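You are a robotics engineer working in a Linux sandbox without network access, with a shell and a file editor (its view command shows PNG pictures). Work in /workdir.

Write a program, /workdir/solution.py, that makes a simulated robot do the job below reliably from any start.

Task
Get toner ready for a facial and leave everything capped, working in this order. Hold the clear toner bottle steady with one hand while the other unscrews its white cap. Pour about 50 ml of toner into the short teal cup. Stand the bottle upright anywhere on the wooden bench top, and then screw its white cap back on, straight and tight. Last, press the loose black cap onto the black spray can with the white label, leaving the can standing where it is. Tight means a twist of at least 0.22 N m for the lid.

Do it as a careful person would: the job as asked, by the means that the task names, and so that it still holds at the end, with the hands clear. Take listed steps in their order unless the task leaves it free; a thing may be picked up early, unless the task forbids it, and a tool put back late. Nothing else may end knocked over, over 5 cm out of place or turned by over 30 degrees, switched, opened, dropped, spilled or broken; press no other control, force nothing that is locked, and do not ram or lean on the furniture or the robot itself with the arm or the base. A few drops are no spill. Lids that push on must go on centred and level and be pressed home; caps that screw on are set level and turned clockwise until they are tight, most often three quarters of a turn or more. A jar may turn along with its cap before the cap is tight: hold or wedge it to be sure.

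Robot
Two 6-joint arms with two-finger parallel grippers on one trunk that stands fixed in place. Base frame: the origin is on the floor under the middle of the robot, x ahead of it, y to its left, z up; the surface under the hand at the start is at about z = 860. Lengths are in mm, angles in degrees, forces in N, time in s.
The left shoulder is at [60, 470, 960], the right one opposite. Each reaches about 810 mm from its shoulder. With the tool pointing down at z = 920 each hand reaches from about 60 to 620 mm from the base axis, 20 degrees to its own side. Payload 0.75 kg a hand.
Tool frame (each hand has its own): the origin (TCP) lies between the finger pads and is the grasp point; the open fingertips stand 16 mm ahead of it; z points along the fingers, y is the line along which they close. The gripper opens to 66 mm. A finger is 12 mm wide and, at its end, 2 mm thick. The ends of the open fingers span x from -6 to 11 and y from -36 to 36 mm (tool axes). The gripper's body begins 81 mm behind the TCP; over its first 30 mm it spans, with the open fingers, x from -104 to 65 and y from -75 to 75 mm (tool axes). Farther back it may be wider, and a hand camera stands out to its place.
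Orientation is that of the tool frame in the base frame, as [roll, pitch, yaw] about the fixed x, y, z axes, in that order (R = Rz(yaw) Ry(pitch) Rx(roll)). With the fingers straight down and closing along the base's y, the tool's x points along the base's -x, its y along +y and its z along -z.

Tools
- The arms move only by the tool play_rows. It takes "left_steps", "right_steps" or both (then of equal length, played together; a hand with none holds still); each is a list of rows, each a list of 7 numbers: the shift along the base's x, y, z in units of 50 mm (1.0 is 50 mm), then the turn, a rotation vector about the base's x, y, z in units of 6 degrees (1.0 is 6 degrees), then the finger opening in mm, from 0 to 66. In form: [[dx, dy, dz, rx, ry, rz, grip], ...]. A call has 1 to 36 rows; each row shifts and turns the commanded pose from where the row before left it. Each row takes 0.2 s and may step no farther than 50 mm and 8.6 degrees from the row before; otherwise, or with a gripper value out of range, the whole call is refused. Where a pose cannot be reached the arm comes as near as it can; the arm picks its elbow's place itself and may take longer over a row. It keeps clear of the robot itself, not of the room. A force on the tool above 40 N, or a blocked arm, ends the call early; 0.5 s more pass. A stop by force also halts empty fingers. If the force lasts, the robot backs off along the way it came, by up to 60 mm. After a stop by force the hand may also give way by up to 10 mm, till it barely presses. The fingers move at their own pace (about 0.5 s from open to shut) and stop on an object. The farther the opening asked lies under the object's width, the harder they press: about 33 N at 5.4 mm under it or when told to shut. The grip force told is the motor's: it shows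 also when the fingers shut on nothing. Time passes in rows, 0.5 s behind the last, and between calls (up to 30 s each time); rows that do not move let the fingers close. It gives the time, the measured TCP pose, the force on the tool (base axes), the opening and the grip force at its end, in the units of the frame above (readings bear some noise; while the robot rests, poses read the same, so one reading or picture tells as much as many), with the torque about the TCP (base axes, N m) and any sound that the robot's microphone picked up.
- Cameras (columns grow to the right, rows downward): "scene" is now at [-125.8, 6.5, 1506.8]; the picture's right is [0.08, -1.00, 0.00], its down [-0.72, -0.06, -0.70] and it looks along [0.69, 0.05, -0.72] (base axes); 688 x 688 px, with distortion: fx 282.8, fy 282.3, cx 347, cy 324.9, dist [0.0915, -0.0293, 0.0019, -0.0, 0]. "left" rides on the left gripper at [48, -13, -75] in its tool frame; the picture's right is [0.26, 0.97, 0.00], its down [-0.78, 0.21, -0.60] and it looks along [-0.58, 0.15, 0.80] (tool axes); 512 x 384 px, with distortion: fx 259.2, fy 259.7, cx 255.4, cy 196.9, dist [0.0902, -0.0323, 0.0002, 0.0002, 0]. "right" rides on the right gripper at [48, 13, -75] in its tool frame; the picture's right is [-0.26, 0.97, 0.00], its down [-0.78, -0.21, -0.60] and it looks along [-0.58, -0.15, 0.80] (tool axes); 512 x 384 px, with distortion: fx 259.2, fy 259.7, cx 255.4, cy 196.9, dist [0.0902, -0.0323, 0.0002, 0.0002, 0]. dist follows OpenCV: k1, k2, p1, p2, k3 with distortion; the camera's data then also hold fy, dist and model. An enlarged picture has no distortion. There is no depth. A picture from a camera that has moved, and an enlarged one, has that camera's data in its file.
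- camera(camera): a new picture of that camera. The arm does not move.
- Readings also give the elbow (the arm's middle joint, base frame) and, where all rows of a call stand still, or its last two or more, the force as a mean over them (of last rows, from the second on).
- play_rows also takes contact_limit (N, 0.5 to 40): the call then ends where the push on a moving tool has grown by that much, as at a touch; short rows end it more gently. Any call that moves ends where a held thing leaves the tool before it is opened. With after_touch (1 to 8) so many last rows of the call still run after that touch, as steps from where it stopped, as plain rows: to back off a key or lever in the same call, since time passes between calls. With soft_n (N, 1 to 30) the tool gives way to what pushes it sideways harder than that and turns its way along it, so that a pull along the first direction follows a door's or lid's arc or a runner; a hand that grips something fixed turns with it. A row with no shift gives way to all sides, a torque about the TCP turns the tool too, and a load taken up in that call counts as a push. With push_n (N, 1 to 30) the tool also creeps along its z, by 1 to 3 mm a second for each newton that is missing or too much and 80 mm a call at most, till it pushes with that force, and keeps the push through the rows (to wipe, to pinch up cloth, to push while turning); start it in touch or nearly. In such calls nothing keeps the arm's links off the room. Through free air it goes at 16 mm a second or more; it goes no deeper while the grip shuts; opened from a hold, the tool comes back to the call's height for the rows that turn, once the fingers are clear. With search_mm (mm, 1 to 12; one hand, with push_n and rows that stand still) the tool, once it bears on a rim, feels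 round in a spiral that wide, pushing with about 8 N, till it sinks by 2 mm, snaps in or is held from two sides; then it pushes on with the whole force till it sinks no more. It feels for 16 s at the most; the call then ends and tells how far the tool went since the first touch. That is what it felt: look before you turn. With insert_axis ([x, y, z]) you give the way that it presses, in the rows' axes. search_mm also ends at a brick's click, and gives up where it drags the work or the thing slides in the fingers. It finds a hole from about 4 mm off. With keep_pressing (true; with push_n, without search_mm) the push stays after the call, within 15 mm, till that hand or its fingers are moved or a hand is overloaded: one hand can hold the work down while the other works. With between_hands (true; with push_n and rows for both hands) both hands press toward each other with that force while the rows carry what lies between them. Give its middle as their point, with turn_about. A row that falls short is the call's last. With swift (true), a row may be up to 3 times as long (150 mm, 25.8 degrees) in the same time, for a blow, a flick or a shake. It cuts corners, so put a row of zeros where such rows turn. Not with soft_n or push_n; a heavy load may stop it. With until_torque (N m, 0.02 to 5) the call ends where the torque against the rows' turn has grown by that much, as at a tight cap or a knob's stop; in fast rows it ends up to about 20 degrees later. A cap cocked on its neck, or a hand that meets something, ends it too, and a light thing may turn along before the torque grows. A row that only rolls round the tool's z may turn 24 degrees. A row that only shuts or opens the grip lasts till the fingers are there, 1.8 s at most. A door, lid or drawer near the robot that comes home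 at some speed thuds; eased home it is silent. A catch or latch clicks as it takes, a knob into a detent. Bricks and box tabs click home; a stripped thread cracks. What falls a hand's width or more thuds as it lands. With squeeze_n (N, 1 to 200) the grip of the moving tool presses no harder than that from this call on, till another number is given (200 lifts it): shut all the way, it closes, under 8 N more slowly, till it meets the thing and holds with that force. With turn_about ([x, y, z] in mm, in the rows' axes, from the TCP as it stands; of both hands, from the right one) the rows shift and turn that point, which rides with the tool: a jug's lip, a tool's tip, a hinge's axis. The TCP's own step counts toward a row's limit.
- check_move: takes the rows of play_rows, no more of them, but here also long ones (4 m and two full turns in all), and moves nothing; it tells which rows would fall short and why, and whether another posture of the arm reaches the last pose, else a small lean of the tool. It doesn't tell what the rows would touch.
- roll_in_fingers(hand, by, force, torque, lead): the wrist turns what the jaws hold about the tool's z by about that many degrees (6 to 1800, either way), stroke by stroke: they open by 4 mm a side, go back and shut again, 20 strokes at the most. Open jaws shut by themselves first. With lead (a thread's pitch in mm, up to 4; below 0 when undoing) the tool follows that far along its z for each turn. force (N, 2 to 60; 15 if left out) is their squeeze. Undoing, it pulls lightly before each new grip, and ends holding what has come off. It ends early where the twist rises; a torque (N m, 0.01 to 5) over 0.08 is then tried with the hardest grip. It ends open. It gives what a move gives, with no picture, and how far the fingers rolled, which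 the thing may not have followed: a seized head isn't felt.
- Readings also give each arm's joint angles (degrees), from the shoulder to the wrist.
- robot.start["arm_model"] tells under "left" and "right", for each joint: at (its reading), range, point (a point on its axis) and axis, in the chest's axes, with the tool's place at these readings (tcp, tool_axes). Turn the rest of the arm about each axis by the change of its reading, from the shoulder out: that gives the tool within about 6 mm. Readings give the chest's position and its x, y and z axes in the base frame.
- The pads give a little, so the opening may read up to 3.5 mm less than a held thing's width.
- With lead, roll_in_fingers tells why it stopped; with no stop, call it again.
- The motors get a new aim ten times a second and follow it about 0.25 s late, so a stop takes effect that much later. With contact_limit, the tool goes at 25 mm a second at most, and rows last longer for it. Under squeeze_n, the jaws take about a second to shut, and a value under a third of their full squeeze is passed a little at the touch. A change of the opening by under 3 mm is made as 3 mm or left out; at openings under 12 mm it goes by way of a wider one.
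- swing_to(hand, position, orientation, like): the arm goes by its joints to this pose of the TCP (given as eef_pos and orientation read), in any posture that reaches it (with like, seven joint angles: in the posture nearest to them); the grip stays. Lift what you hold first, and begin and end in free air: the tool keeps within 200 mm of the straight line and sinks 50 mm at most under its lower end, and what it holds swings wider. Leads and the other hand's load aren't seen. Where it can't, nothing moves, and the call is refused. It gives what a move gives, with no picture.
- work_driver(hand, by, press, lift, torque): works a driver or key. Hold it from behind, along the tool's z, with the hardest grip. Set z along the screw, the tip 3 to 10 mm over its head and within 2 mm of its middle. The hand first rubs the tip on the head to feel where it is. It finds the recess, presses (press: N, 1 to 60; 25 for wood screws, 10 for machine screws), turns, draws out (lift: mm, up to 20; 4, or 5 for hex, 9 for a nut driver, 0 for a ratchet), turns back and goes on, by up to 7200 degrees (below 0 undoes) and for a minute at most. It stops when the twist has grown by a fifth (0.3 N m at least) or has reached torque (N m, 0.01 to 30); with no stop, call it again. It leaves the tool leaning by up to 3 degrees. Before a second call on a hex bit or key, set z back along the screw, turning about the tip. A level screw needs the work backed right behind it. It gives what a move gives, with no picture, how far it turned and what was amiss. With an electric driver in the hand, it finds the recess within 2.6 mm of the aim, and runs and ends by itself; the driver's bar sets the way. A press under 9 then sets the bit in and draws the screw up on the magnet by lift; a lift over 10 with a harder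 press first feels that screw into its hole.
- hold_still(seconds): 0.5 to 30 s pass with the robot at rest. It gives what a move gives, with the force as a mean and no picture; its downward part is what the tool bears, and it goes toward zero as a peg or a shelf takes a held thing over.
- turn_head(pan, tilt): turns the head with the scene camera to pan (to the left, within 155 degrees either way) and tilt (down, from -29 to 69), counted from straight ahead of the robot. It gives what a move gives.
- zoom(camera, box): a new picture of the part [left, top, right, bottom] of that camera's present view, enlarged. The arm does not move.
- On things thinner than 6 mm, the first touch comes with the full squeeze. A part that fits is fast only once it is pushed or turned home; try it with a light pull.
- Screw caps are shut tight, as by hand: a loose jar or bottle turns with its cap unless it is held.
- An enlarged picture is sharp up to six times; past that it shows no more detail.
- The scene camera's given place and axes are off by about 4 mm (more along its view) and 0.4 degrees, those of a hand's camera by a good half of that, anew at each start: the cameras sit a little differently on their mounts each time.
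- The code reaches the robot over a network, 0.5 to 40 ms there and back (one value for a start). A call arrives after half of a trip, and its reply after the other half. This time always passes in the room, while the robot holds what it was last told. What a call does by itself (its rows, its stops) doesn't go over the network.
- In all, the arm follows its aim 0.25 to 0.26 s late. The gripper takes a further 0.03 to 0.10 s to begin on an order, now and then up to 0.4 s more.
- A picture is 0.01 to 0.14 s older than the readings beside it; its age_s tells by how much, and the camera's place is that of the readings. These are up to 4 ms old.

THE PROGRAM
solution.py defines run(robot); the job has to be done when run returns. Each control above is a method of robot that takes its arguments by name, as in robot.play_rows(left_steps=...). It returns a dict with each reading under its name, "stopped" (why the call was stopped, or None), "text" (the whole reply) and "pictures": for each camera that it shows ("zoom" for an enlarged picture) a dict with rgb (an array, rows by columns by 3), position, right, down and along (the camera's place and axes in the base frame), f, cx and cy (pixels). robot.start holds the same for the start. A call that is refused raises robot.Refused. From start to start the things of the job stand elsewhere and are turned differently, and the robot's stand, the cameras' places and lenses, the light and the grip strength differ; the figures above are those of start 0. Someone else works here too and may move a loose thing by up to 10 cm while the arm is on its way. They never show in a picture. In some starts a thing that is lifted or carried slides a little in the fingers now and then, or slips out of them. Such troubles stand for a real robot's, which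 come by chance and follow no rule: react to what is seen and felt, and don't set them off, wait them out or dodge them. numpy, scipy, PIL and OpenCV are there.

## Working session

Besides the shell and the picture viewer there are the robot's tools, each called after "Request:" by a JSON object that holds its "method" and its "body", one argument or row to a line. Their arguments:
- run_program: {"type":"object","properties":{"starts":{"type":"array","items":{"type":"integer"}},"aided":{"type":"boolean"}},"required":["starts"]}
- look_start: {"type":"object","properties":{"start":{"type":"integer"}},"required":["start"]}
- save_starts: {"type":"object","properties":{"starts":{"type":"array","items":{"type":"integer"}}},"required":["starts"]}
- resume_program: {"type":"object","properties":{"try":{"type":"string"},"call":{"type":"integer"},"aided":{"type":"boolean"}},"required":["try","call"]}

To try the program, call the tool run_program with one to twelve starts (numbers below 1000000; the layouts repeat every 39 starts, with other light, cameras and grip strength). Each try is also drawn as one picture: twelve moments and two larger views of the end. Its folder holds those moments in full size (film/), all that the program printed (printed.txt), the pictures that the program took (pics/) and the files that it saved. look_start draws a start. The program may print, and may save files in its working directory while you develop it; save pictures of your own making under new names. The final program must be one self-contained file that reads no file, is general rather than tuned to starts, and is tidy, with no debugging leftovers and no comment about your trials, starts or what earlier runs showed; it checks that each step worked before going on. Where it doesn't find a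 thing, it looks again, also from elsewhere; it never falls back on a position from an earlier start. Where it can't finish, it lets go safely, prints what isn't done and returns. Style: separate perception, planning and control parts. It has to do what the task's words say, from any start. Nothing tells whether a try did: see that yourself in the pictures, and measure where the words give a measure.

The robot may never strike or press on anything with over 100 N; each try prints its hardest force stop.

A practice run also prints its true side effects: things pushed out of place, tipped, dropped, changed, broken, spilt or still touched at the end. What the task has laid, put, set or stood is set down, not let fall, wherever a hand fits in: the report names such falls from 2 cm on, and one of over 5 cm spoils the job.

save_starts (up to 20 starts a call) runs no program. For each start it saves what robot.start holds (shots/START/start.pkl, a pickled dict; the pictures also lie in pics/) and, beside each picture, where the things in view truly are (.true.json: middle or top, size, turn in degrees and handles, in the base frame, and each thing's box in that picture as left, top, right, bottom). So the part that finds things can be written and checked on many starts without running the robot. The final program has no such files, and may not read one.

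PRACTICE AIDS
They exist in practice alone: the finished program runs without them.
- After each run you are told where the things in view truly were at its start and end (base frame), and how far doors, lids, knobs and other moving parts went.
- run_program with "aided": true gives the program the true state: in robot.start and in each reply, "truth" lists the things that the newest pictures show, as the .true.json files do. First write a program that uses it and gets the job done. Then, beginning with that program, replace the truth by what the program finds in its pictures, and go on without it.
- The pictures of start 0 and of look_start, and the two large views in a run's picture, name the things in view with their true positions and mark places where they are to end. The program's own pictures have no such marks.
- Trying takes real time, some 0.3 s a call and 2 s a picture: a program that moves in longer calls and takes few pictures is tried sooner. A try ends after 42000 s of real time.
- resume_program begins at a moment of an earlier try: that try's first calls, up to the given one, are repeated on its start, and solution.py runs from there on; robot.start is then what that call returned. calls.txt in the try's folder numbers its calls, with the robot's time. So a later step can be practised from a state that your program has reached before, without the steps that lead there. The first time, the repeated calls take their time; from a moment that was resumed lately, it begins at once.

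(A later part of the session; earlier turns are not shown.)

```bash
cd /workdir/dev; cat src/e_plan.py
```

```text
# ======================================================================================
# Planning: grasps, spots, ways and the pour, by reach and clearance
# ======================================================================================

# How a thing is taken: TCP height, run-in along the fingers, opening before, and opening read when held.
Grasp = namedtuple("Grasp", "height run_in opening width")
GRASPS = {BOTTLE: Grasp(66, 80, OPEN, 47.5), OPEN_BOTTLE: Grasp(66, 80, OPEN, 47.5),
          LID: Grasp(20.5, 38, 46, 28.2), CAP: Grasp(34, 70, 58, 41.9)}
HOLD_PITCH = 10        # low enough for the other hand to turn above the bottle
LIFT = 30              # things are lifted straight by this much before they are carried
CAP_HOVER, CAP_REST = 134.0, 91.5
LEAST_CLEARANCE, AMPLE_CLEARANCE = 6.0, 30.0
LEAST_ELBOW = 39       # in a straighter arm the joints' friction reads as a force near the robot's limit

# A hand, the joints at which its straight approach begins, and the tool pose at which that ends.
Approach = namedtuple("Approach", "hand joints tool")


def grasp_pose(shape, place, azimuth, pitch):
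    return Pose(place.apply([0, 0, GRASPS[shape].height]), tool_axes(azimuth, pitch))


def backed(tool, distance):
    return tool.shifted(-distance * tool.axis)


def nominal_load(shape, pitch):
    return Load(shape, grasp_pose(shape, standing((0, 0)), 0, pitch).inverse() @ standing((0, 0)))


def holding(load, xy, height, azimuth):
    """The tool pose, pointing along `azimuth`, at which a held thing is upright at this place."""
    hand = load.grip.inverse()
    return standing(xy, height, azimuth - hand.azimuth) @ hand


def lid_tool(arm, xy, wound):
    """The tool pose around the cap on a standing bottle, with the wrist wound up by so much for a stroke."""
    return Pose(on_bench(xy, LID_SEAT + GRASPS[LID].height), tool_axes(heading(xy[:2] - arm.shoulder[:2]) - wound, 90))


def strain(q):
    """How awkward a posture is: wrist nearly straight, arm nearly stretched, or a joint near its end."""
    stretch = max(0, 60 - q[2]) + 4 * max(0, 46 - q[2])
    return 0.5 * (max(0, 28 - abs(q[4])) + stretch + max(0, abs(q[3]) - 115) + max(0, abs(q[5]) - 145))


def plan_of(verdict):
    return verdict and verdict[2]


def best_verdict(options, judge):
    """The best among options (cost, arguments...). `judge` gives a verdict (clearance, further cost, plan) or None."""
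    best, best_worth = None, -np.inf
    for cost, *arguments in sorted(options, key=lambda option: option[0]):
        if AMPLE_CLEARANCE - cost <= best_worth:
            break
        verdict = judge(*arguments)
        if verdict and verdict[0] >= LEAST_CLEARANCE:
            worth = min(verdict[0], AMPLE_CLEARANCE) - cost - verdict[1]
            if worth > best_worth:
                best, best_worth = (verdict[0], cost + verdict[1], verdict[2]), worth
    return best


def best_of(options, judge):
    return plan_of(best_verdict(options, judge))


class Pour:
    """The bottle tips about the level line along `azimuth`, to one `side`, while its lip comes over the cup."""

    TILTS = (0, 18, 35, 50, 65, 80, 95, 110)
    SHORT = (86, 52, 8, 8, 8, 8, 8, 8)  # how far the lip is short of the cup's middle at each tilt
    hand = "left"

    def __init__(self, load, cup, azimuth, side, extra):
        self.cup, self.azimuth, self.side, self.extra = cup, azimuth, side, extra
        self.path = None
        self.fit_to(load)

    @property
    def joints(self):
        return self.path[0]

    def fit_to(self, load):
        """Sets the lip's height at each tilt so that hand and bottle, held like this, clear cup and bench."""
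        self.load, self.heights = load, []
        skin = np.r_[Body.SKIN, Body.tips(GRASPS[BOTTLE].width, load)]
        for tilt in self.TILTS:
            lowest = self.tool(tilt, 92).apply(skin)
            rise = max(0, BENCH_Z + (22 if tilt == 0 else 16) - lowest[:, 2].min())
            while rise < 120 and CUP.distance(lowest + rise * UP - self.cup.p).min() < 12:
                rise += 4
            self.heights.append(92 + rise + self.extra)

    def tool(self, tilt, height=None):
        height = np.interp(tilt, self.TILTS, self.heights) if height is None else height
        along = about_z(self.azimuth)[:, 0]
        forward = self.side * np.cross(along, UP)
        lip = self.cup.p - np.interp(tilt, self.TILTS, self.SHORT) * forward + height * UP
        upright = holding(self.load, lip - 11 * forward, height - MOUTH, self.azimuth)
        return upright.turned(turn(self.side * tilt * along), lip)


class Planner:
    def __init__(self, rig, world):
        self.rig, self.world, self.arms = rig, world, rig.arms

    # ---- checks

    def radial(self, hand, point):
        return heading(point[:2] - self.arms[hand].shoulder[:2])

    def reach(self, hand, point):
        return np.linalg.norm(point[:2] - self.arms[hand].shoulder[:2])

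    def clearance(self, bodies, ignored=(), others=(), aloft=False):
        """The least gap between an arm in these states and the bench, things, clutter and other arms."""
        middles, radii = (np.concatenate(part) for part in zip(*[body.balls() for body in bodies]))
        ends = np.concatenate([body.tool.apply(Body.tips(body.width, body.load)) for body in bodies])
        floor = (middles[:, 2] - radii).min() + 8 if not aloft else min((middles[:, 2] - radii).min(), ends[:, 2].min()) + 5
        points, radii = np.r_[middles, ends], np.r_[radii, np.zeros(len(ends))]
        gaps = [self.world.distance(points, ignored), self.world.clutter.distance(points) + 6]
        gaps += [other.distance(points) for other in others]
        return min(floor - BENCH_Z, (np.min(gaps, 0) - radii).min())

    def path(self, hand, poses, bend=0):
        """Joints along straight moves through these poses, with the wrist well bent (to one side, if given)."""
        arm, paths = self.arms[hand], []
        line = [pose for a, b in zip(poses, poses[1:]) for pose in a.line_to(b, 30, 10)]
        for first in arm.postures(poses[0]):
            rest = arm.trace(line, first, jump=25) if first[4] * bend >= 0 else None
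            if rest is not None and all(abs(q[4]) > 11 and q[2] > LEAST_ELBOW and np.abs(q).max() < 168 for q in [first, *rest]):
                paths.append([first, *rest])
        return min(paths, key=lambda path: abs(path[0][3]) + abs(path[0][5]), default=None)

    def assess(self, hand, poses, width, load=None, bend=0, ignored=(), others=()):
        """Clearance, strain and joints of straight moves through these poses; None if they can't be made."""
        path = self.path(hand, poses, bend)
        if path is None:
            return None
        bodies = [Body(self.arms[hand], q, width, load) for q in path]
        return self.clearance(bodies, ignored, others), max(map(strain, path)), path

    def bend(self, hand):
        return np.sign(self.rig.joints(hand)[4])

    # ---- ways through free air

    def raised(self, hand, q, level):
        """Joints in the same posture with the TCP at least `level` above the bench."""
        arm = self.arms[hand]
        pose = arm.true_pose(q)
        rise = BENCH_Z + level - pose.p[2]
        if rise <= 0:
            return q
        higher = arm.solve(pose.shifted(rise * UP), q)
        if higher is not None and higher[4] * np.sign(q[4]) > 14 and higher[2] > LEAST_ELBOW + 7 and np.abs(higher - q).max() < 50:
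            return higher
        return q - np.degrees(rise / max(self.reach(hand, pose.p), 300)) * np.eye(6)[1]

    def gap(self, hand, *way):
        """The least clearance of a hand that goes through free air by these joint readings."""
        path = [way[0]] + [q for a, b in zip(way, way[1:]) for q in joint_line(a, b, 3)]
        bodies = [Body(self.arms[hand], q, self.rig.width(hand), self.world.loads[hand]) for q in path]
        if any(body.load and angle_between((body.tool @ body.load.grip).axis, UP) > 40 for body in bodies):
            return -np.inf
        return self.clearance(bodies, (), [self.world.body(OTHER[hand])], aloft=True)

    def carry(self, hand, start, via, goal, wish):
        """The risk and the joints of a way by a point, with the held thing upright and only as high as needed."""
        arm, axis = self.arms[hand], self.world.loads[hand].grip.axis
        first, last = arm.true_pose(start).p, arm.true_pose(goal).p
        corners = np.array([first, [via[0], via[1], (first[2] + last[2]) / 2], last])
        marks = np.r_[0, np.cumsum(np.linalg.norm(np.diff(corners, axis=0), axis=1) + 1e-3)]
        poses, needs, q = [], [], start
        for share in np.linspace(0, 1, 2 + int(marks[-1] / 28 + np.abs(goal - start).max() / 25)):
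            point = np.array([np.interp(share * marks[-1], marks, column) for column in corners.T])
            like = arm.true_pose(start + share * (goal - start))
            axes = about_z(self.radial(hand, point) - self.radial(hand, like.p)) @ like.R
            poses.append(Pose(point, turn_between(axes @ axis, UP) @ axes))
            needs.append(0.0)
            while True:
                q = arm.solve(poses[-1].shifted(needs[-1] * UP), q)
                if q is None or needs[-1] > 200:
                    return None
                lack = wish - self.gap(hand, q)
                if lack <= 0:
                    break
                needs[-1] += lack + 8
        steps = np.abs(np.arange(len(poses)) - np.arange(len(poses))[:, None])
        rises = np.max(np.array(needs) - 22 * np.maximum(steps - 1, 0), axis=1)
        path = arm.trace([pose.shifted(rise * UP) for pose, rise in zip(poses, rises)], start)
        if path is None or np.abs(path[-1] - goal).max() > 40 or any(abs(q[4]) < 8 or q[2] < LEAST_ELBOW for q in path):
            return None
        return np.sum(rises + 15), path

    def crossings(self, hand, start, goal, lowest, wish):
        """Ways across, the lowest first. A held thing goes round other things rather than over them."""
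        if self.world.loads[hand]:
            ends = np.array([self.arms[hand].true_pose(q).p for q in (start, goal)])
            spots = self.spots(50, margin=45, step=60)
            lengths = np.linalg.norm((spots - ends[:, None])[..., :2], axis=-1)
            vias = spots[np.argsort(lengths.sum(0) - 0.5 * lengths.min(0))[:14 * (lengths.sum(0).min() > 250)]]
            ways = [self.carry(hand, start, via, goal, wish + 2) for via in (ends.mean(0), *vias)]
            yield from (way[1] for way in sorted(filter(None, ways), key=lambda way: way[0]))
        for level in range(lowest, 441, 40):
            yield [self.raised(hand, start, level), self.raised(hand, goal, level)]

    def route(self, hand, goal, lowest=40):
        """Three ways, as joint readings, from here to `goal`: up, across and down."""
        start = self.rig.joints(hand)
        for wish in (22, 10):
            first, last = min(wish, self.gap(hand, start)) - 4, min(wish, self.gap(hand, goal)) - 4
            for way in self.crossings(hand, start, goal, lowest, wish):
                if self.gap(hand, *way) > (50 if start[4] * goal[4] < 0 else wish - 2) \
                        and self.gap(hand, start, way[0]) > first and self.gap(hand, way[-1], goal) > last:
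                    return [start, way[0]], way, [way[-1], goal]
        raise Trouble(f"there is no clear way for the {hand} hand")

    def swung_out(self, hand):
        """Joints at which a hand with a load no longer hides what it does now."""
        q = self.rig.joints(hand)
        q[0] = min(q[0], max(q[0] - 30, 5))
        options = [self.raised(hand, q, level) for level in range(100, 301, 40)]
        return next((q for q in options if self.gap(hand, q) > 25), options[-1])

    # ---- taking and setting down

    def taking(self, hand, shape, place, azimuth, pitch, bend=0, others=()):
        tool, grasp = grasp_pose(shape, place, azimuth, pitch), GRASPS[shape]
        verdict = self.assess(hand, [backed(tool, grasp.run_in), tool, tool.shifted(LIFT * UP)], grasp.opening,
                              None, bend, (shape,), others)
        return verdict and (*verdict[:2], Approach(hand, verdict[2][0], tool))

    def setting(self, hand, load, xy, azimuth, bend, others=()):
        tool, grasp = holding(load, xy, 0, azimuth), GRASPS[load.shape]
        down = self.assess(hand, [tool.shifted(LIFT * UP), tool], grasp.opening, load, bend, (load.shape,), others)
        away = down and self.assess(hand, [tool, backed(tool, grasp.run_in)], grasp.opening, None, bend, (load.shape,), others)
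        return away and (min(down[0], away[0]), max(down[1], away[1]), Approach(hand, down[2][0], tool))

    def takings(self, hand, shape, pitch, bend=0, others=()):
        """The verdict on the best way to take a standing thing at this pitch."""
        place, widest = self.world.places[shape], 170 if pitch > 65 else 80
        return best_verdict([(0.1 * abs(aside), self.radial(hand, place.p) + aside) for aside in range(-widest, widest + 1, 10)],
                            lambda azimuth: self.taking(hand, shape, place, azimuth, pitch, bend, others))

    def take(self, hand, shape, pitches):
        """How to take a standing thing; the first of the pitches is preferred."""
        others = [self.world.body(OTHER[hand])]
        return best_of([(0.6 * abs(pitch - pitches[0]), pitch) for pitch in pitches],
                       lambda pitch: self.takings(hand, shape, pitch, 0, others))

    def spots(self, room, margin=85, step=20):
        """Points of the bench top, `margin` or more from its edge, with this much free room around them."""
        x, y = np.meshgrid(np.arange(self.world.clutter.front + margin, 600, step), np.arange(-380, 400, step))
        points = np.c_[x.ravel(), y.ravel(), np.full(x.size, BENCH_Z + 10)]
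        return points[np.minimum(self.world.distance(points), self.world.clutter.distance(points)) > room]

    def put_aside(self, hand, near=None):
        """Where and how to set the held thing down, out of the way and near a point or else near by."""
        load, near = self.world.loads[hand], self.rig.pose(hand).p if near is None else near
        others, bend = [self.world.body(OTHER[hand])], self.bend(hand)
        spots = self.spots(load.shape.radius + 30)
        crowding = np.maximum(0, 110 - np.minimum(self.world.distance(spots), others[0].distance(spots + 50 * UP)))
        return best_of([(0.05 * np.linalg.norm((spot - near)[:2]) + 0.3 * crowd + 0.1 * abs(aside), spot, self.radial(hand, spot) + aside)
                        for spot, crowd in zip(spots, crowding) for aside in (-40, -20, 0, 20, 40)],
                       lambda spot, azimuth: self.setting(hand, load, spot, azimuth, bend, others))

    # ---- the bottle

    def turning(self, xy, holder, wound=75):
        """How the right hand comes down on the bottle's neck, wound up for a stroke, while `holder` has the bottle."""
        tool = lid_tool(self.arms["right"], xy, wound)
        verdict = self.assess("right", [backed(tool, GRASPS[LID].run_in), tool], GRASPS[LID].opening,
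                              ignored=(BOTTLE, OPEN_BOTTLE), others=[holder])
        return verdict and (*verdict[:2], Approach("right", verdict[2][0], tool))

    def steadied(self, shape, xy, azimuth):
        """Judges a hold on a standing bottle that lets the right hand work on its cap, in the scene camera's view."""
        hold = self.taking("left", shape, standing(xy), azimuth, HOLD_PITCH, -1)
        if not hold or hold[0] < LEAST_CLEARANCE:
            return None
        holder = Body(self.arms["left"], self.arms["left"].solve(hold[2].tool, hold[2].joints), GRASPS[BOTTLE].width)
        turning = self.turning(xy, holder)
        seen = visible_share(COLLAR, standing(xy, COLLAR_SEAT), self.rig.lens("scene"), self.world.hider((shape,), [holder]))
        return turning and seen > 0.6 and (min(hold[0], turning[0] + 15), hold[1] + turning[1] + 60 * (1 - seen), hold[2])

    def steadying(self, shape):
        """How to hold the bottle where it stands; None if that is no place to work on it."""
        xy = self.world.places[shape].p
        if not 300 < self.reach("right", xy) < 520 or self.world.distance(xy + 40 * UP, (shape,)) < shape.radius + 20:
            return None
        return best_of([(0.1 * abs(aside), self.radial("left", xy) + aside) for aside in range(-45, 46, 15)],
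                       lambda azimuth: self.steadied(shape, xy, azimuth))

    def work_spot(self):
        """Where and how to stand the held bottle to work on it."""
        load, bend = self.world.loads["left"], self.bend("left")
        spots = self.spots(load.shape.radius + 24, margin=65)
        spots = spots[[330 < self.reach("right", spot) < 512 for spot in spots]]
        crowding = np.maximum(0, 90 - self.world.distance(spots)) + np.maximum(0, self.world.clutter.front + 85 - spots[:, 0])

        def judge(spot, azimuth):
            setting = self.setting("left", load, spot, azimuth, bend)
            hold = setting and setting[0] > LEAST_CLEARANCE and self.steadied(load.shape, spot, azimuth)
            return hold and (min(setting[0], hold[0] - 4), setting[1] + hold[1] + self.hindrance(spot), setting[2])

        return best_of([(0.04 * abs(self.reach("right", spot) - 460) + 0.03 * max(0, self.reach("left", spot) - 650)
                         + 0.2 * crowd + 0.1 * abs(aside), spot, self.radial("left", spot) + aside)
                        for spot, crowd in zip(spots, crowding) for aside in range(-45, 46, 15)], judge)

    def hindrance(self, spot):
        """How much a bottle at this spot would be in the right hand's way to the can and its cap."""
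        cost = 0.0
        for shape in {CAN, CAP} & set(self.world.places):
            place = self.world.places[shape].p
            behind, aside, _ = (place - spot) @ about_z(self.radial("right", place))
            cost += 0.2 * max(0, 100 - abs(aside)) * (0 < behind < 170)
        return cost

    def lid_azimuth(self, xy):
        """How to turn the hand with the white cap over the neck so that the scene camera sees cap and collar."""
        load, scene, holder = self.world.loads["right"], self.rig.lens("scene"), self.world.body("left")

        def judge(azimuth):
            tool = holding(load, xy, MOUTH + 3, azimuth)
            verdict = self.assess("right", [tool.shifted(18 * UP), tool], GRASPS[LID].width, bend=self.bend("right"))
            if verdict is None:
                return None
            hidden = self.world.hider((OPEN_BOTTLE,), [holder, Body(self.arms["right"], verdict[2][-1], GRASPS[LID].width)])
            seen = visible_share(LID, tool @ load.grip, scene, hidden) + visible_share(COLLAR, standing(xy, COLLAR_SEAT), scene, hidden)
            return AMPLE_CLEARANCE, 40 * (2 - seen), Approach("right", verdict[2][0], tool)

        return best_of([(0.05 * abs(wound - 80), self.radial("right", xy) + wound) for wound in range(-60, 141, 10)], judge)

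    # ---- the pour

    def pour(self):
        load, cup, bend = self.world.loads["left"], self.world.places[CUP], self.bend("left")

        def judge(azimuth, side, extra):
            plan = Pour(load, cup, azimuth, side, extra)
            verdict = self.assess("left", [plan.tool(tilt) for tilt in Pour.TILTS], GRASPS[BOTTLE].width, load, bend, (CUP,))
            plan.path = plan_of(verdict)
            return verdict and (*verdict[:2], plan)

        return best_of([(0.08 * abs(aside) + 8 * (side < 0) + 0.5 * extra, self.radial("left", cup.p) + aside, side, extra)
                        for aside in range(-90, 91, 10) for side in (1, -1) for extra in (0, 20, 45)], judge)

    def viewpoint(self, hand, target, elevations, points, others):
        """Joints at which a hand's camera sees these points, from near the first of the elevations."""
        arm, lens = self.arms[hand], self.rig.lens(hand)
        mount = self.rig.pose(hand).inverse() @ lens.pose
        rays = lens.rays([(lens.centre[0], row) for row in (90, 190, 270, 330)]) @ lens.pose.R

        def judge(elevation, distance, azimuth, ray, spin):
            sight = tool_axes(azimuth, elevation, spin)
            camera = Pose(target - distance * sight[:, 2], sight @ turn_between(mount.R @ ray, UP) @ mount.R)
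            q = arm.solve(camera @ mount.inverse(), np.zeros(6), margin=8)
            if q is None or abs(q[4]) < 14 or q[2] < LEAST_ELBOW + 7:
                return None
            body = Body(arm, q, OPEN)
            seen = 1 - self.world.hider((CUP,), [body, *others])(sight_lines(points, camera.p)).any(1).mean()
            return seen > 0.6 and (self.clearance([body], (), others) - 25, strain(q) + 40 * (1 - seen), q)

        return best_of([(1.5 * abs(elevation - elevations[0]) + 0.02 * distance + 0.1 * abs(aside) + 0.02 * abs(spin) + k,
                         elevation, distance, self.radial(hand, target) + aside, ray, spin)
                        for elevation in elevations for distance in range(260, 661, 80) for aside in (-40, -20, 0, 20, 40)
                        for k, ray in enumerate(rays) for spin in (-150, -110, -60, 0, 60, 110, 150)], judge)

    def watch(self, pour):
        """Joints at which the right camera looks into the cup, past the pouring bottle."""
        cup = pour.cup
        others = [Body(self.arms["left"], q, GRASPS[BOTTLE].width, pour.load) for q in pour.path[::3]]
        inside = cup.apply(CUP.wall([CUP.height], np.arange(0, 360, 30)) * [0.8, 0.8, 1])
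        behind = (inside - cup.p) @ about_z(self.radial("right", cup.p))[:, 0]
        return self.viewpoint("right", cup.p + 45 * UP, (52, 49, 46, 43, 40), inside[behind < 8], others)

    # ---- the can

    def cappings(self, hand, load, bend, others=()):
        """The verdict on the best way to set the held black cap on the can, if possible with its rim in view."""
        can, grasp, scene = self.world.places[CAN].p, GRASPS[CAP], self.rig.lens("scene")

        def judge(azimuth):
            tool = holding(load, can, CAP_REST, azimuth)
            down = self.assess(hand, [holding(load, can, CAP_HOVER + 6, azimuth), tool], grasp.opening, load, bend, (CAN, CAP), others)
            away = down and self.assess(hand, [tool, backed(tool, grasp.run_in)], grasp.opening, None, bend, (CAN, CAP), others)
            if away is None:
                return None
            body = Body(self.arms[hand], down[2][0], grasp.width)
            seen = visible_share(CAP_RIM, standing(can, CAP_HOVER + 6), scene, self.world.hider((CAP,), [body]))
            return min(down[0], away[0]), max(down[1], away[1]) + 20 * max(0, 0.5 - seen), Approach(hand, down[2][0], tool)

        return best_verdict([(0.1 * abs(aside), self.radial(hand, can) + aside) for aside in range(-90, 91, 10)], judge)

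    def cap_over_can(self, hand):
        return plan_of(self.cappings(hand, self.world.loads[hand], self.bend(hand), [self.world.body(OTHER[hand])]))

    def take_cap(self, for_can=True):
        """Which hand takes the black cap, and how; `for_can` so that it can also set it on the can."""
        def judge(hand, pitch, bend):
            capping = self.cappings(hand, nominal_load(CAP, pitch), bend) if for_can else (AMPLE_CLEARANCE, 0)
            taking = capping and self.takings(hand, CAP, pitch, bend)
            return taking and (min(taking[0], capping[0]), (taking[1] + capping[1]) / 2, taking[2])

        return best_of([(0.15 * abs(pitch - 60), hand, pitch, bend)
                        for hand in HANDS for pitch in (90, 75, 67, 60, 52, 45, 38, 32, 28) for bend in (1, -1)], judge)
```

```bash
cd /workdir/dev; cat src/a_geom.py; cat src/z_dbg.py
```

```text
"""Toner for a facial: uncap the bottle, pour 50 ml, recap it, then cap the spray can.

Parts: geometry, perception, planning, control, and the job itself.
Lengths are in mm, angles in degrees, and all poses are in the robot's base frame.
"""
from collections import namedtuple
from contextlib import suppress

import cv2
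import numpy as np
from scipy import ndimage
from scipy.optimize import brentq, least_squares
from scipy.spatial.transform import Rotation

BENCH_Z = 860.0
UP = np.array([0.0, 0.0, 1.0])
HANDS = ("left", "right")
OTHER = {"left": "right", "right": "left"}
OPEN, SHUT = 66.0, 0.0


class Trouble(Exception):
    """A step did not work out."""


class Stopped(Trouble):
    """The robot ended a motion early."""


# ======================================================================================
# Geometry
# ======================================================================================

def unit(v):
    v = np.asarray(v, float)
    return v / np.linalg.norm(v, axis=-1, keepdims=True)


def turn(vector):
    """Rotation matrix of a rotation vector in degrees."""
    return cv2.Rodrigues(np.radians(np.asarray(vector, float)))[0]


def turn_vector(matrix):
    return Rotation.from_matrix(matrix).as_rotvec(degrees=True)


def turn_between(a, b):
    """The smallest rotation that takes direction a to direction b."""
    axis = np.cross(a, b)
    return turn(axis / (np.linalg.norm(axis) + 1e-12) * angle_between(a, b))


def angle_between(a, b):
    return np.degrees(np.arctan2(np.linalg.norm(np.cross(a, b)), np.dot(a, b)))


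def about_y(angle):
    c, s = np.cos(np.radians(angle)), np.sin(np.radians(angle))
    return np.array([[c, 0, s], [0, 1, 0], [-s, 0, c]])


def about_z(angle):
    c, s = np.cos(np.radians(angle)), np.sin(np.radians(angle))
    return np.array([[c, -s, 0], [s, c, 0], [0, 0, 1]])


def heading(v):
    return np.degrees(np.arctan2(v[1], v[0]))


def on_bench(xy, height=0.0):
    return np.array([xy[0], xy[1], BENCH_Z + height])


def box_distance(excess):
    """Signed distance from a box, given how far a point exceeds it along each axis."""
    return np.linalg.norm(np.maximum(excess, 0), axis=-1) + np.minimum(excess.max(-1), 0)


def tool_axes(azimuth, pitch, roll=0.0):
    """Tool frame that points along `azimuth` and `pitch` below level; its fingers close level at roll 0."""
    return about_z(azimuth) @ about_y(90 + pitch) @ about_z(roll)


class Pose(namedtuple("Pose", "p R")):
    """A frame: origin p, and its axes as the columns of R."""

    def __matmul__(self, other):
        return Pose(self.p + self.R @ other.p, self.R @ other.R)

    def inverse(self):
        return Pose(-self.R.T @ self.p, self.R.T)

    def apply(self, points):
        return self.p + np.asarray(points, float) @ self.R.T

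    def shifted(self, shift):
        return Pose(self.p + shift, self.R)

    def turned(self, rotation, pivot):
        return Pose(pivot + rotation @ (self.p - pivot), rotation @ self.R)

    def step_to(self, other):
        """Shift and rotation vector that lead to another pose."""
        return np.r_[other.p - self.p, turn_vector(other.R @ self.R.T)]

    def gap_to(self, other):
        step = self.step_to(other)
        return np.linalg.norm(step[:3]), np.linalg.norm(step[3:])

    def line_to(self, other, mm=20.0, degrees=5.0):
        """Evenly spaced poses on the straight way to another pose, that one included."""
        step, gap = self.step_to(other), self.gap_to(other)
        n = int(max(1, np.ceil(gap[0] / mm), np.ceil(gap[1] / degrees)))
        return [Pose(self.p + step[:3] * k / n, turn(step[3:] * k / n) @ self.R) for k in range(1, n + 1)]

    @property
    def axis(self):
        return self.R[:, 2]

    @property
    def azimuth(self):
        """Where a tool with level jaws points, seen from above."""
        return heading(self.R[:, 1]) - 90


def small_motion(x):
    return Pose(np.asarray(x[:3], float), turn(x[3:6]))


def standing(xy, height=0.0, azimuth=0.0):
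    return Pose(on_bench(xy, height), about_z(azimuth))


def joint_line(a, b, step):
    """Evenly spaced joint readings from a to b, b included."""
    return list(np.linspace(a, b, int(np.abs(b - a).max() / step) + 2)[1:])


class Arm:
    """Kinematics of one arm. `error` holds what calibration finds: joint zeros, base, camera mount."""

    JOINTS = [0, 1, 3, 4, 5, 6]
    COMPLIANCE = np.array([0.2, 0.24, 0.12, 0.42, 0.42, 0.42])  # degrees per N m
    ERROR_SPREAD = np.r_[1.5, 1.0, 1.0, 3.0, 3.0, 3.0, [1.5] * 3, [0.4] * 3, [2.3] * 3, [0.25] * 3]

    def __init__(self, start, hand):
        model = start["arm_model"][hand]
        points = np.array(model["point"])[self.JOINTS]
        at = np.array(model["at"])[self.JOINTS]
        upper = points[2] - points[1]
        self.hand = hand
        self.side = 1.0 if hand == "left" else -1.0
        self.sign = np.array([-self.side, 1, 1, -self.side, 1, -self.side])
        self.limits = np.array(model["range"])[self.JOINTS]
        self.shoulder = np.array(start["chest position"]) + points[1] @ np.array(start["chest axes"])
        self.upper = np.linalg.norm(upper)
        self.fore = np.linalg.norm(points[4] - points[2])
        self.tool = np.linalg.norm(np.array(model["tcp"]) - points[4])
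        outward = about_z(self.sign[0] * at[0])[:, 0]
        self.crank = np.degrees(np.arctan2(upper @ outward, upper[2])) - at[1]
        self.error = np.zeros(18)

    def chain(self, q):
        """Tool pose, elbow and wrist of an arm without errors."""
        q = q * self.sign
        swivel = about_z(q[0])
        forearm = swivel @ about_y(q[1] + q[2])
        elbow = self.shoulder + self.upper * (swivel @ about_y(q[1] + self.crank))[:, 2]
        wrist = elbow + self.fore * forearm[:, 2]
        axes = forearm @ about_z(q[3]) @ about_y(q[4]) @ about_z(q[5])
        return Pose(wrist + self.tool * axes[:, 2], axes), elbow, wrist

    def read_pose(self, q):
        return self.chain(q)[0]

    def unread(self, read_pose, near):
        """The joints, close to `near`, that are read as this pose."""
        return least_squares(lambda q: np.r_[self.read_pose(q).step_to(read_pose) * [1, 1, 1, 5, 5, 5], 0.1 * (q - near)],
                             near, max_nfev=4).x

    def _base(self, error):
        motion = small_motion(error[6:12])
        return Pose(motion.p + self.shoulder - motion.R @ self.shoulder, motion.R)

    def true_pose(self, q, error=None):
        error = self.error if error is None else error
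        return self._base(error) @ self.read_pose(q + error[:6])

    def correction(self, q, error=None):
        """The motion that takes the tool from where it is read to where it truly is."""
        return self.true_pose(q, error) @ self.read_pose(q).inverse()

    def camera_pose(self, q, given, error=None):
        error = self.error if error is None else error
        return self.correction(q, error) @ given @ small_motion(error[12:])

    def drag(self, q):
        """By how much a joint's command leads it, against friction and weight, as it turns down and up."""
        pose, elbow, wrist = self.chain(q)
        outward = about_z(self.sign[0] * q[0])[:, 0]
        load = outward @ (0.0083 * (elbow - self.shoulder) + 0.011 * (wrist - self.shoulder) + 0.62 * pose.axis)
        droop = 0.62 * np.cross(UP, pose.axis) @ (pose.R @ about_z(-self.sign[5] * q[5]))[:, 1]
        low = [-0.15, -0.5 - 0.28 * load, -0.75, -0.12, -0.1 - 0.7 * max(droop, 0), -0.08]
        high = [0.12, 0.25 - 0.085 * load, -0.03, 0.12, 0.05 - 0.4 * droop, 0.08]
        return np.array(low), np.array(high)

    def give(self, q, force):
        """By how much more the commands must lead the joints for the tool to exert a force."""
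        pose = self.read_pose(q)
        levers = np.array([self.read_pose(q + 0.01 * joint).p - pose.p for joint in np.eye(6)]) / np.radians(0.01)
        return self.COMPLIANCE * (levers @ force) / 1000

    def postures(self, pose, margin=3.0):
        """All joint readings at which the tool truly has this pose."""
        pose = self._base(self.error).inverse() @ pose
        wrist = pose.p - self.tool * pose.axis - self.shoulder
        reach = np.linalg.norm(wrist)
        if not 120 < reach < self.upper + self.fore - 3:
            return []
        rise = np.degrees(np.arctan2(np.hypot(wrist[0], wrist[1]), wrist[2]))
        at_shoulder = np.degrees(np.arccos((self.upper ** 2 + reach ** 2 - self.fore ** 2) / (2 * self.upper * reach)))
        at_wrist = np.degrees(np.arccos((self.fore ** 2 + reach ** 2 - self.upper ** 2) / (2 * self.fore * reach)))
        swivel, lift = heading(wrist), rise - at_shoulder - self.crank
        m = (about_z(swivel) @ about_y(rise + at_wrist)).T @ pose.R
        bend = np.degrees(np.arccos(np.clip(m[2, 2], -1, 1)))
        options = []
        for s in (1, -1):
            q = np.array([swivel, lift, rise + at_wrist - lift, heading(s * m[:2, 2]), s * bend,
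                          heading([-s * m[2, 0], s * m[2, 1]])]) * self.sign - self.error[:6]
            if np.all(q > self.limits[:, 0] + margin) and np.all(q < self.limits[:, 1] - margin):
                options.append(q)
        return options

    def solve(self, pose, near, margin=3.0):
        return min(self.postures(pose, margin), key=lambda q: np.abs(q - near).sum(), default=None)

    def trace(self, poses, start, jump=30.0, margin=3.0):
        """Joint readings along a path, or None where it leaves the reach or the posture."""
        path = [start]
        for pose in poses:
            q = self.solve(pose, path[-1], margin)
            if q is None or np.abs(q - path[-1]).max() > jump:
                return None
            path.append(q)
        return path[1:]


class View:
    """A picture and the pose of its camera (x right, y down, z along)."""

    def __init__(self, picture, pose=None):
        self.picture = picture
        self.rgb = picture["rgb"]
        self.size = np.array(self.rgb.shape[1::-1])
        self.focal = np.array([picture["f"], picture.get("fy", picture["f"])])
        self.centre = np.array([picture["cx"], picture["cy"]])
        self.dist = np.array(picture.get("dist", np.zeros(5)), float)
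        u, _, vt = np.linalg.svd(np.column_stack([picture["right"], picture["down"], picture["along"]]))
        self.given = Pose(np.array(picture["position"], float), u @ vt)
        self.pose = self.given if pose is None else pose

    def at(self, pose):
        return View(self.picture, pose)

    def project(self, points):
        d = (np.asarray(points, float) - self.pose.p) @ self.pose.R
        depth = np.maximum(d[..., 2], 1e-3)
        x, y = d[..., 0] / depth, d[..., 1] / depth
        k1, k2, p1, p2 = self.dist[:4]
        r2 = np.minimum(x * x + y * y, 3.0)
        gain = 1 + r2 * (k1 + r2 * k2)
        bent = [x * gain + 2 * p1 * x * y + p2 * (r2 + 2 * x * x), y * gain + p1 * (r2 + 2 * y * y) + 2 * p2 * x * y]
        return np.stack(bent, -1) * self.focal + self.centre

    def inside(self, pixels, border=1.0):
        return np.all((pixels > border) & (pixels < self.size - 1 - border), axis=-1)

    def rays(self, pixels):
        pixels = np.asarray(pixels, float)
        matrix = np.array([[self.focal[0], 0, self.centre[0]], [0, self.focal[1], self.centre[1]], [0, 0, 1]])
        flat = cv2.undistortPoints(pixels.reshape(-1, 1, 2), matrix, self.dist).reshape(pixels.shape)
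        return unit(np.concatenate([flat, np.ones(pixels.shape[:-1] + (1,))], -1) @ self.pose.R.T)

    def sample(self, points, image=None):
        """The image's values at a 2-d array of points in space, and which of them lie in the picture."""
        pixels = np.clip(self.project(points), -1e4, 1e4).astype(np.float32)
        values = cv2.remap(self.rgb if image is None else image, pixels[..., 0], pixels[..., 1], cv2.INTER_LINEAR)
        return values, self.inside(pixels)


def meet_level(origin, rays, z):
    return origin + rays * ((z - origin[2]) / rays[..., 2:])




import pickle, os, time, traceback
np.set_printoptions(suppress=True,linewidth=200,precision=1)
LOG=[]; STACK=[]; OUT=open('dbg.txt','w'); J=[None]
def say(*a): print(' '*len(STACK),*a,file=OUT,flush=True)
TN={BOTTLE:'toner bottle',OPEN_BOTTLE:'toner bottle',LID:'lid',CUP:'mixing cup',CAN:'deodorant can',CAPPED_CAN:'deodorant can',CAP:'deodorant can cap',CAP_RIM:'deodorant can cap',COLLAR:'toner bottle'}
class Spy:
    def __init__(s,robot):
        s._r=robot; s.start=robot.start; s.Refused=robot.Refused; s.n=0; s.truth={}
    def __getattr__(s,name):
        f=getattr(s._r,name)
        def g(**kw):
            s.n+=1; r=f(**kw); rig=J[0].rig
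            for t in r.get('truth') or []: s.truth[t['name']]=t
            if name in('camera','zoom'):
                pic=dict(list(r['pictures'].values())[0]); v=rig._view(kw['camera'],pic); W=J[0].world
                pic['rgb']=cv2.imencode('.jpg',pic['rgb'],[1,97,cv2.IMWRITE_JPEG_SAMPLING_FACTOR,cv2.IMWRITE_JPEG_SAMPLING_FACTOR_444])[1]
                LOG.append(dict(tag=f'{s.n}:'+'/'.join(STACK[-3:]),cam=kw['camera']+('_zoom' if name=='zoom' else ''),pic=pic,pose=tuple(v.pose),truth=r.get('truth'),t=rig.reading['t'],
                    tool={h:tuple(rig.pose(h)) for h in HANDS},q={h:rig.joints(h) for h in HANDS},w={h:rig.width(h) for h in HANDS},places={k.name:tuple(p) for k,p in W.places.items()},
                    loads={h:l and (l.shape.name,tuple(l.grip)) for h,l in W.loads.items()}))
            extra=[l for l in r['text'].split('\n') if not l.startswith(('left_','right_','chest','head','t:','stops so far')) and 'joints allow' not in l and ('heard' in l or name not in('camera','zoom'))]
            if extra or r['stopped']: say('!',s.n,name,r['stopped'],str(extra)[:200])
            return r
        return g
def brief(x):
    if isinstance(x,Shape): return x.name
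    if isinstance(x,Approach): return f'{x.hand} q{x.joints.round()} {x.tool.p-860*UP} az{x.tool.azimuth:.0f}'
    if isinstance(x,Pour): return f'pour az{x.azimuth:.0f} side{x.side} h{np.round(x.heights).astype(int).tolist()} q{x.joints.round()}'
    if isinstance(x,Pose): return str(x.p-860*UP)
    if isinstance(x,(float,np.floating)): return '%.2f'%x
    if isinstance(x,np.ndarray): return str(x)
    if isinstance(x,(list,tuple)) and len(x)<5: return '('+','.join(brief(y) for y in x)+')'
    if isinstance(x,(str,int,bool,type(None),np.bool_)): return str(x)
    return '.'
def tpose(shape):
    t=J[0].rig.robot.truth.get(TN.get(shape)); 
    return t and (np.array(t.get('centre') or t.get('top'))-860*UP)
def trace(cls,name,enter=True,post=None,quiet=False):
    f=getattr(cls,name)
    def g(self,*a,**k):
        rig=J[0].rig; head=f"{name}({','.join(brief(x) for x in a)})"
        if enter: say(f"[{rig.robot.n} L{len(LOG)} t{rig.reading['t']:.0f}]",head)
        STACK.append(name); t=time.process_time()
        try: r=f(self,*a,**k)
        except Exception as e:
            STACK.pop(); say('EXC',name,repr(e)[:150]); raise
        STACK.pop(); t=time.process_time()-t; p=post(self,r,*a,**k) if post else ''
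        if (not enter or post) and not (quiet and not r): say('' if enter else f'L{len(LOG)}',head if not enter else name,'->',brief(r),p,'cpu%.0f'%t if t>2 else '')
        return r
    g.__name__=name; setattr(cls,name,g)
def state(h):
    rig=J[0].rig; return f"{h} {rig.pose(h).p-860*UP} F{rig.force(h)} w{rig.width(h)} ff{rig.reading[h+'_finger_force']}"
def heldvs(h):
    W=J[0].world; l=W.loads[h]
    if not l: return ''
    P=W.held_pose(h); c={LID:9,CAP:24.5}.get(l.shape,69); t=tpose(l.shape)
    return f'grip{l.grip.p} tilt{angle_between(P.axis,UP):.1f} mid{P.apply([0,0,c])-860*UP} true{t}'
for n in 'survey uncap pour recap cap_can steady_bottle unscrew seat_lid tighten take set_down let_go find find_by_hand release lift run_toner fetch_cap fit_cap press_cap aim_pour start_lid'.split(): trace(Job,n)
trace(Job,'close',False,lambda s,r,h,sh:state(h))
trace(Job,'lid_comes_off',False,lambda s,r:state('right')+' '+state('left'))
trace(Job,'lid_height',False,lambda s,r:state('right'))
trace(Rig,'lean',False,lambda s,r,h,n:state(h))
trace(Job,'tighten',False)
trace(Eyes,'look_at_part',False,lambda s,r,sh,*a,**k:f'true{tpose(sh)}')
trace(Job,'measure',False,lambda s,r,p:f"t{s.rig.reading['t']} tilt{angle_between(s.world.held_pose('left').axis,UP):.1f}")
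trace(Rig,'twist',False,lambda s,r,h:f'q6 {s.joints(h)[5]}')
trace(Eyes,'look',False,lambda s,r,sh,*a,**k:f'true{tpose(sh)}')
trace(Eyes,'search',False)
_rl=read_level
def read_level(v,c):
    r=_rl(v,c); say('level %.1f contrast %.2f'%r); return r
trace(Eyes,'doubtful',False,quiet=True)
trace(Eyes,'check_grip',False,lambda s,r,h,*a,**k:heldvs(h))
for n in 'take steadying work_spot put_aside lid_azimuth pour watch take_cap cap_over_can'.split(): trace(Planner,n,False)
def run(robot):
    job=J[0]=Job(Spy(robot))
    try: job.do()
    except Exception: traceback.print_exc(file=OUT); print('CRASH',traceback.format_exc()[-300:])
    finally:
        rig=job.rig; C=rig.calibration; say('end',rig.robot.n,rig.reading['t'],[round(C.misfit(t,C.scene_error,rig.arms[t.hand].error).std(),1).item() for t in C.ties])
        for k in('toner bottle','lid','mixing cup','deodorant can','deodorant can cap'): say({a:b for a,b in rig.robot.truth.get(k,{}).items() if a not in('size','box')})
        pickle.dump(LOG,open('log.pkl','wb')); pickle.dump(dict(start=robot.start,err={h:rig.arms[h].error for h in HANDS},scene=C.scene_error,solid=job.world.clutter and np.packbits(job.world.clutter.solid),front=job.world.clutter and job.world.clutter.front),open('cal.pkl','wb'))
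```

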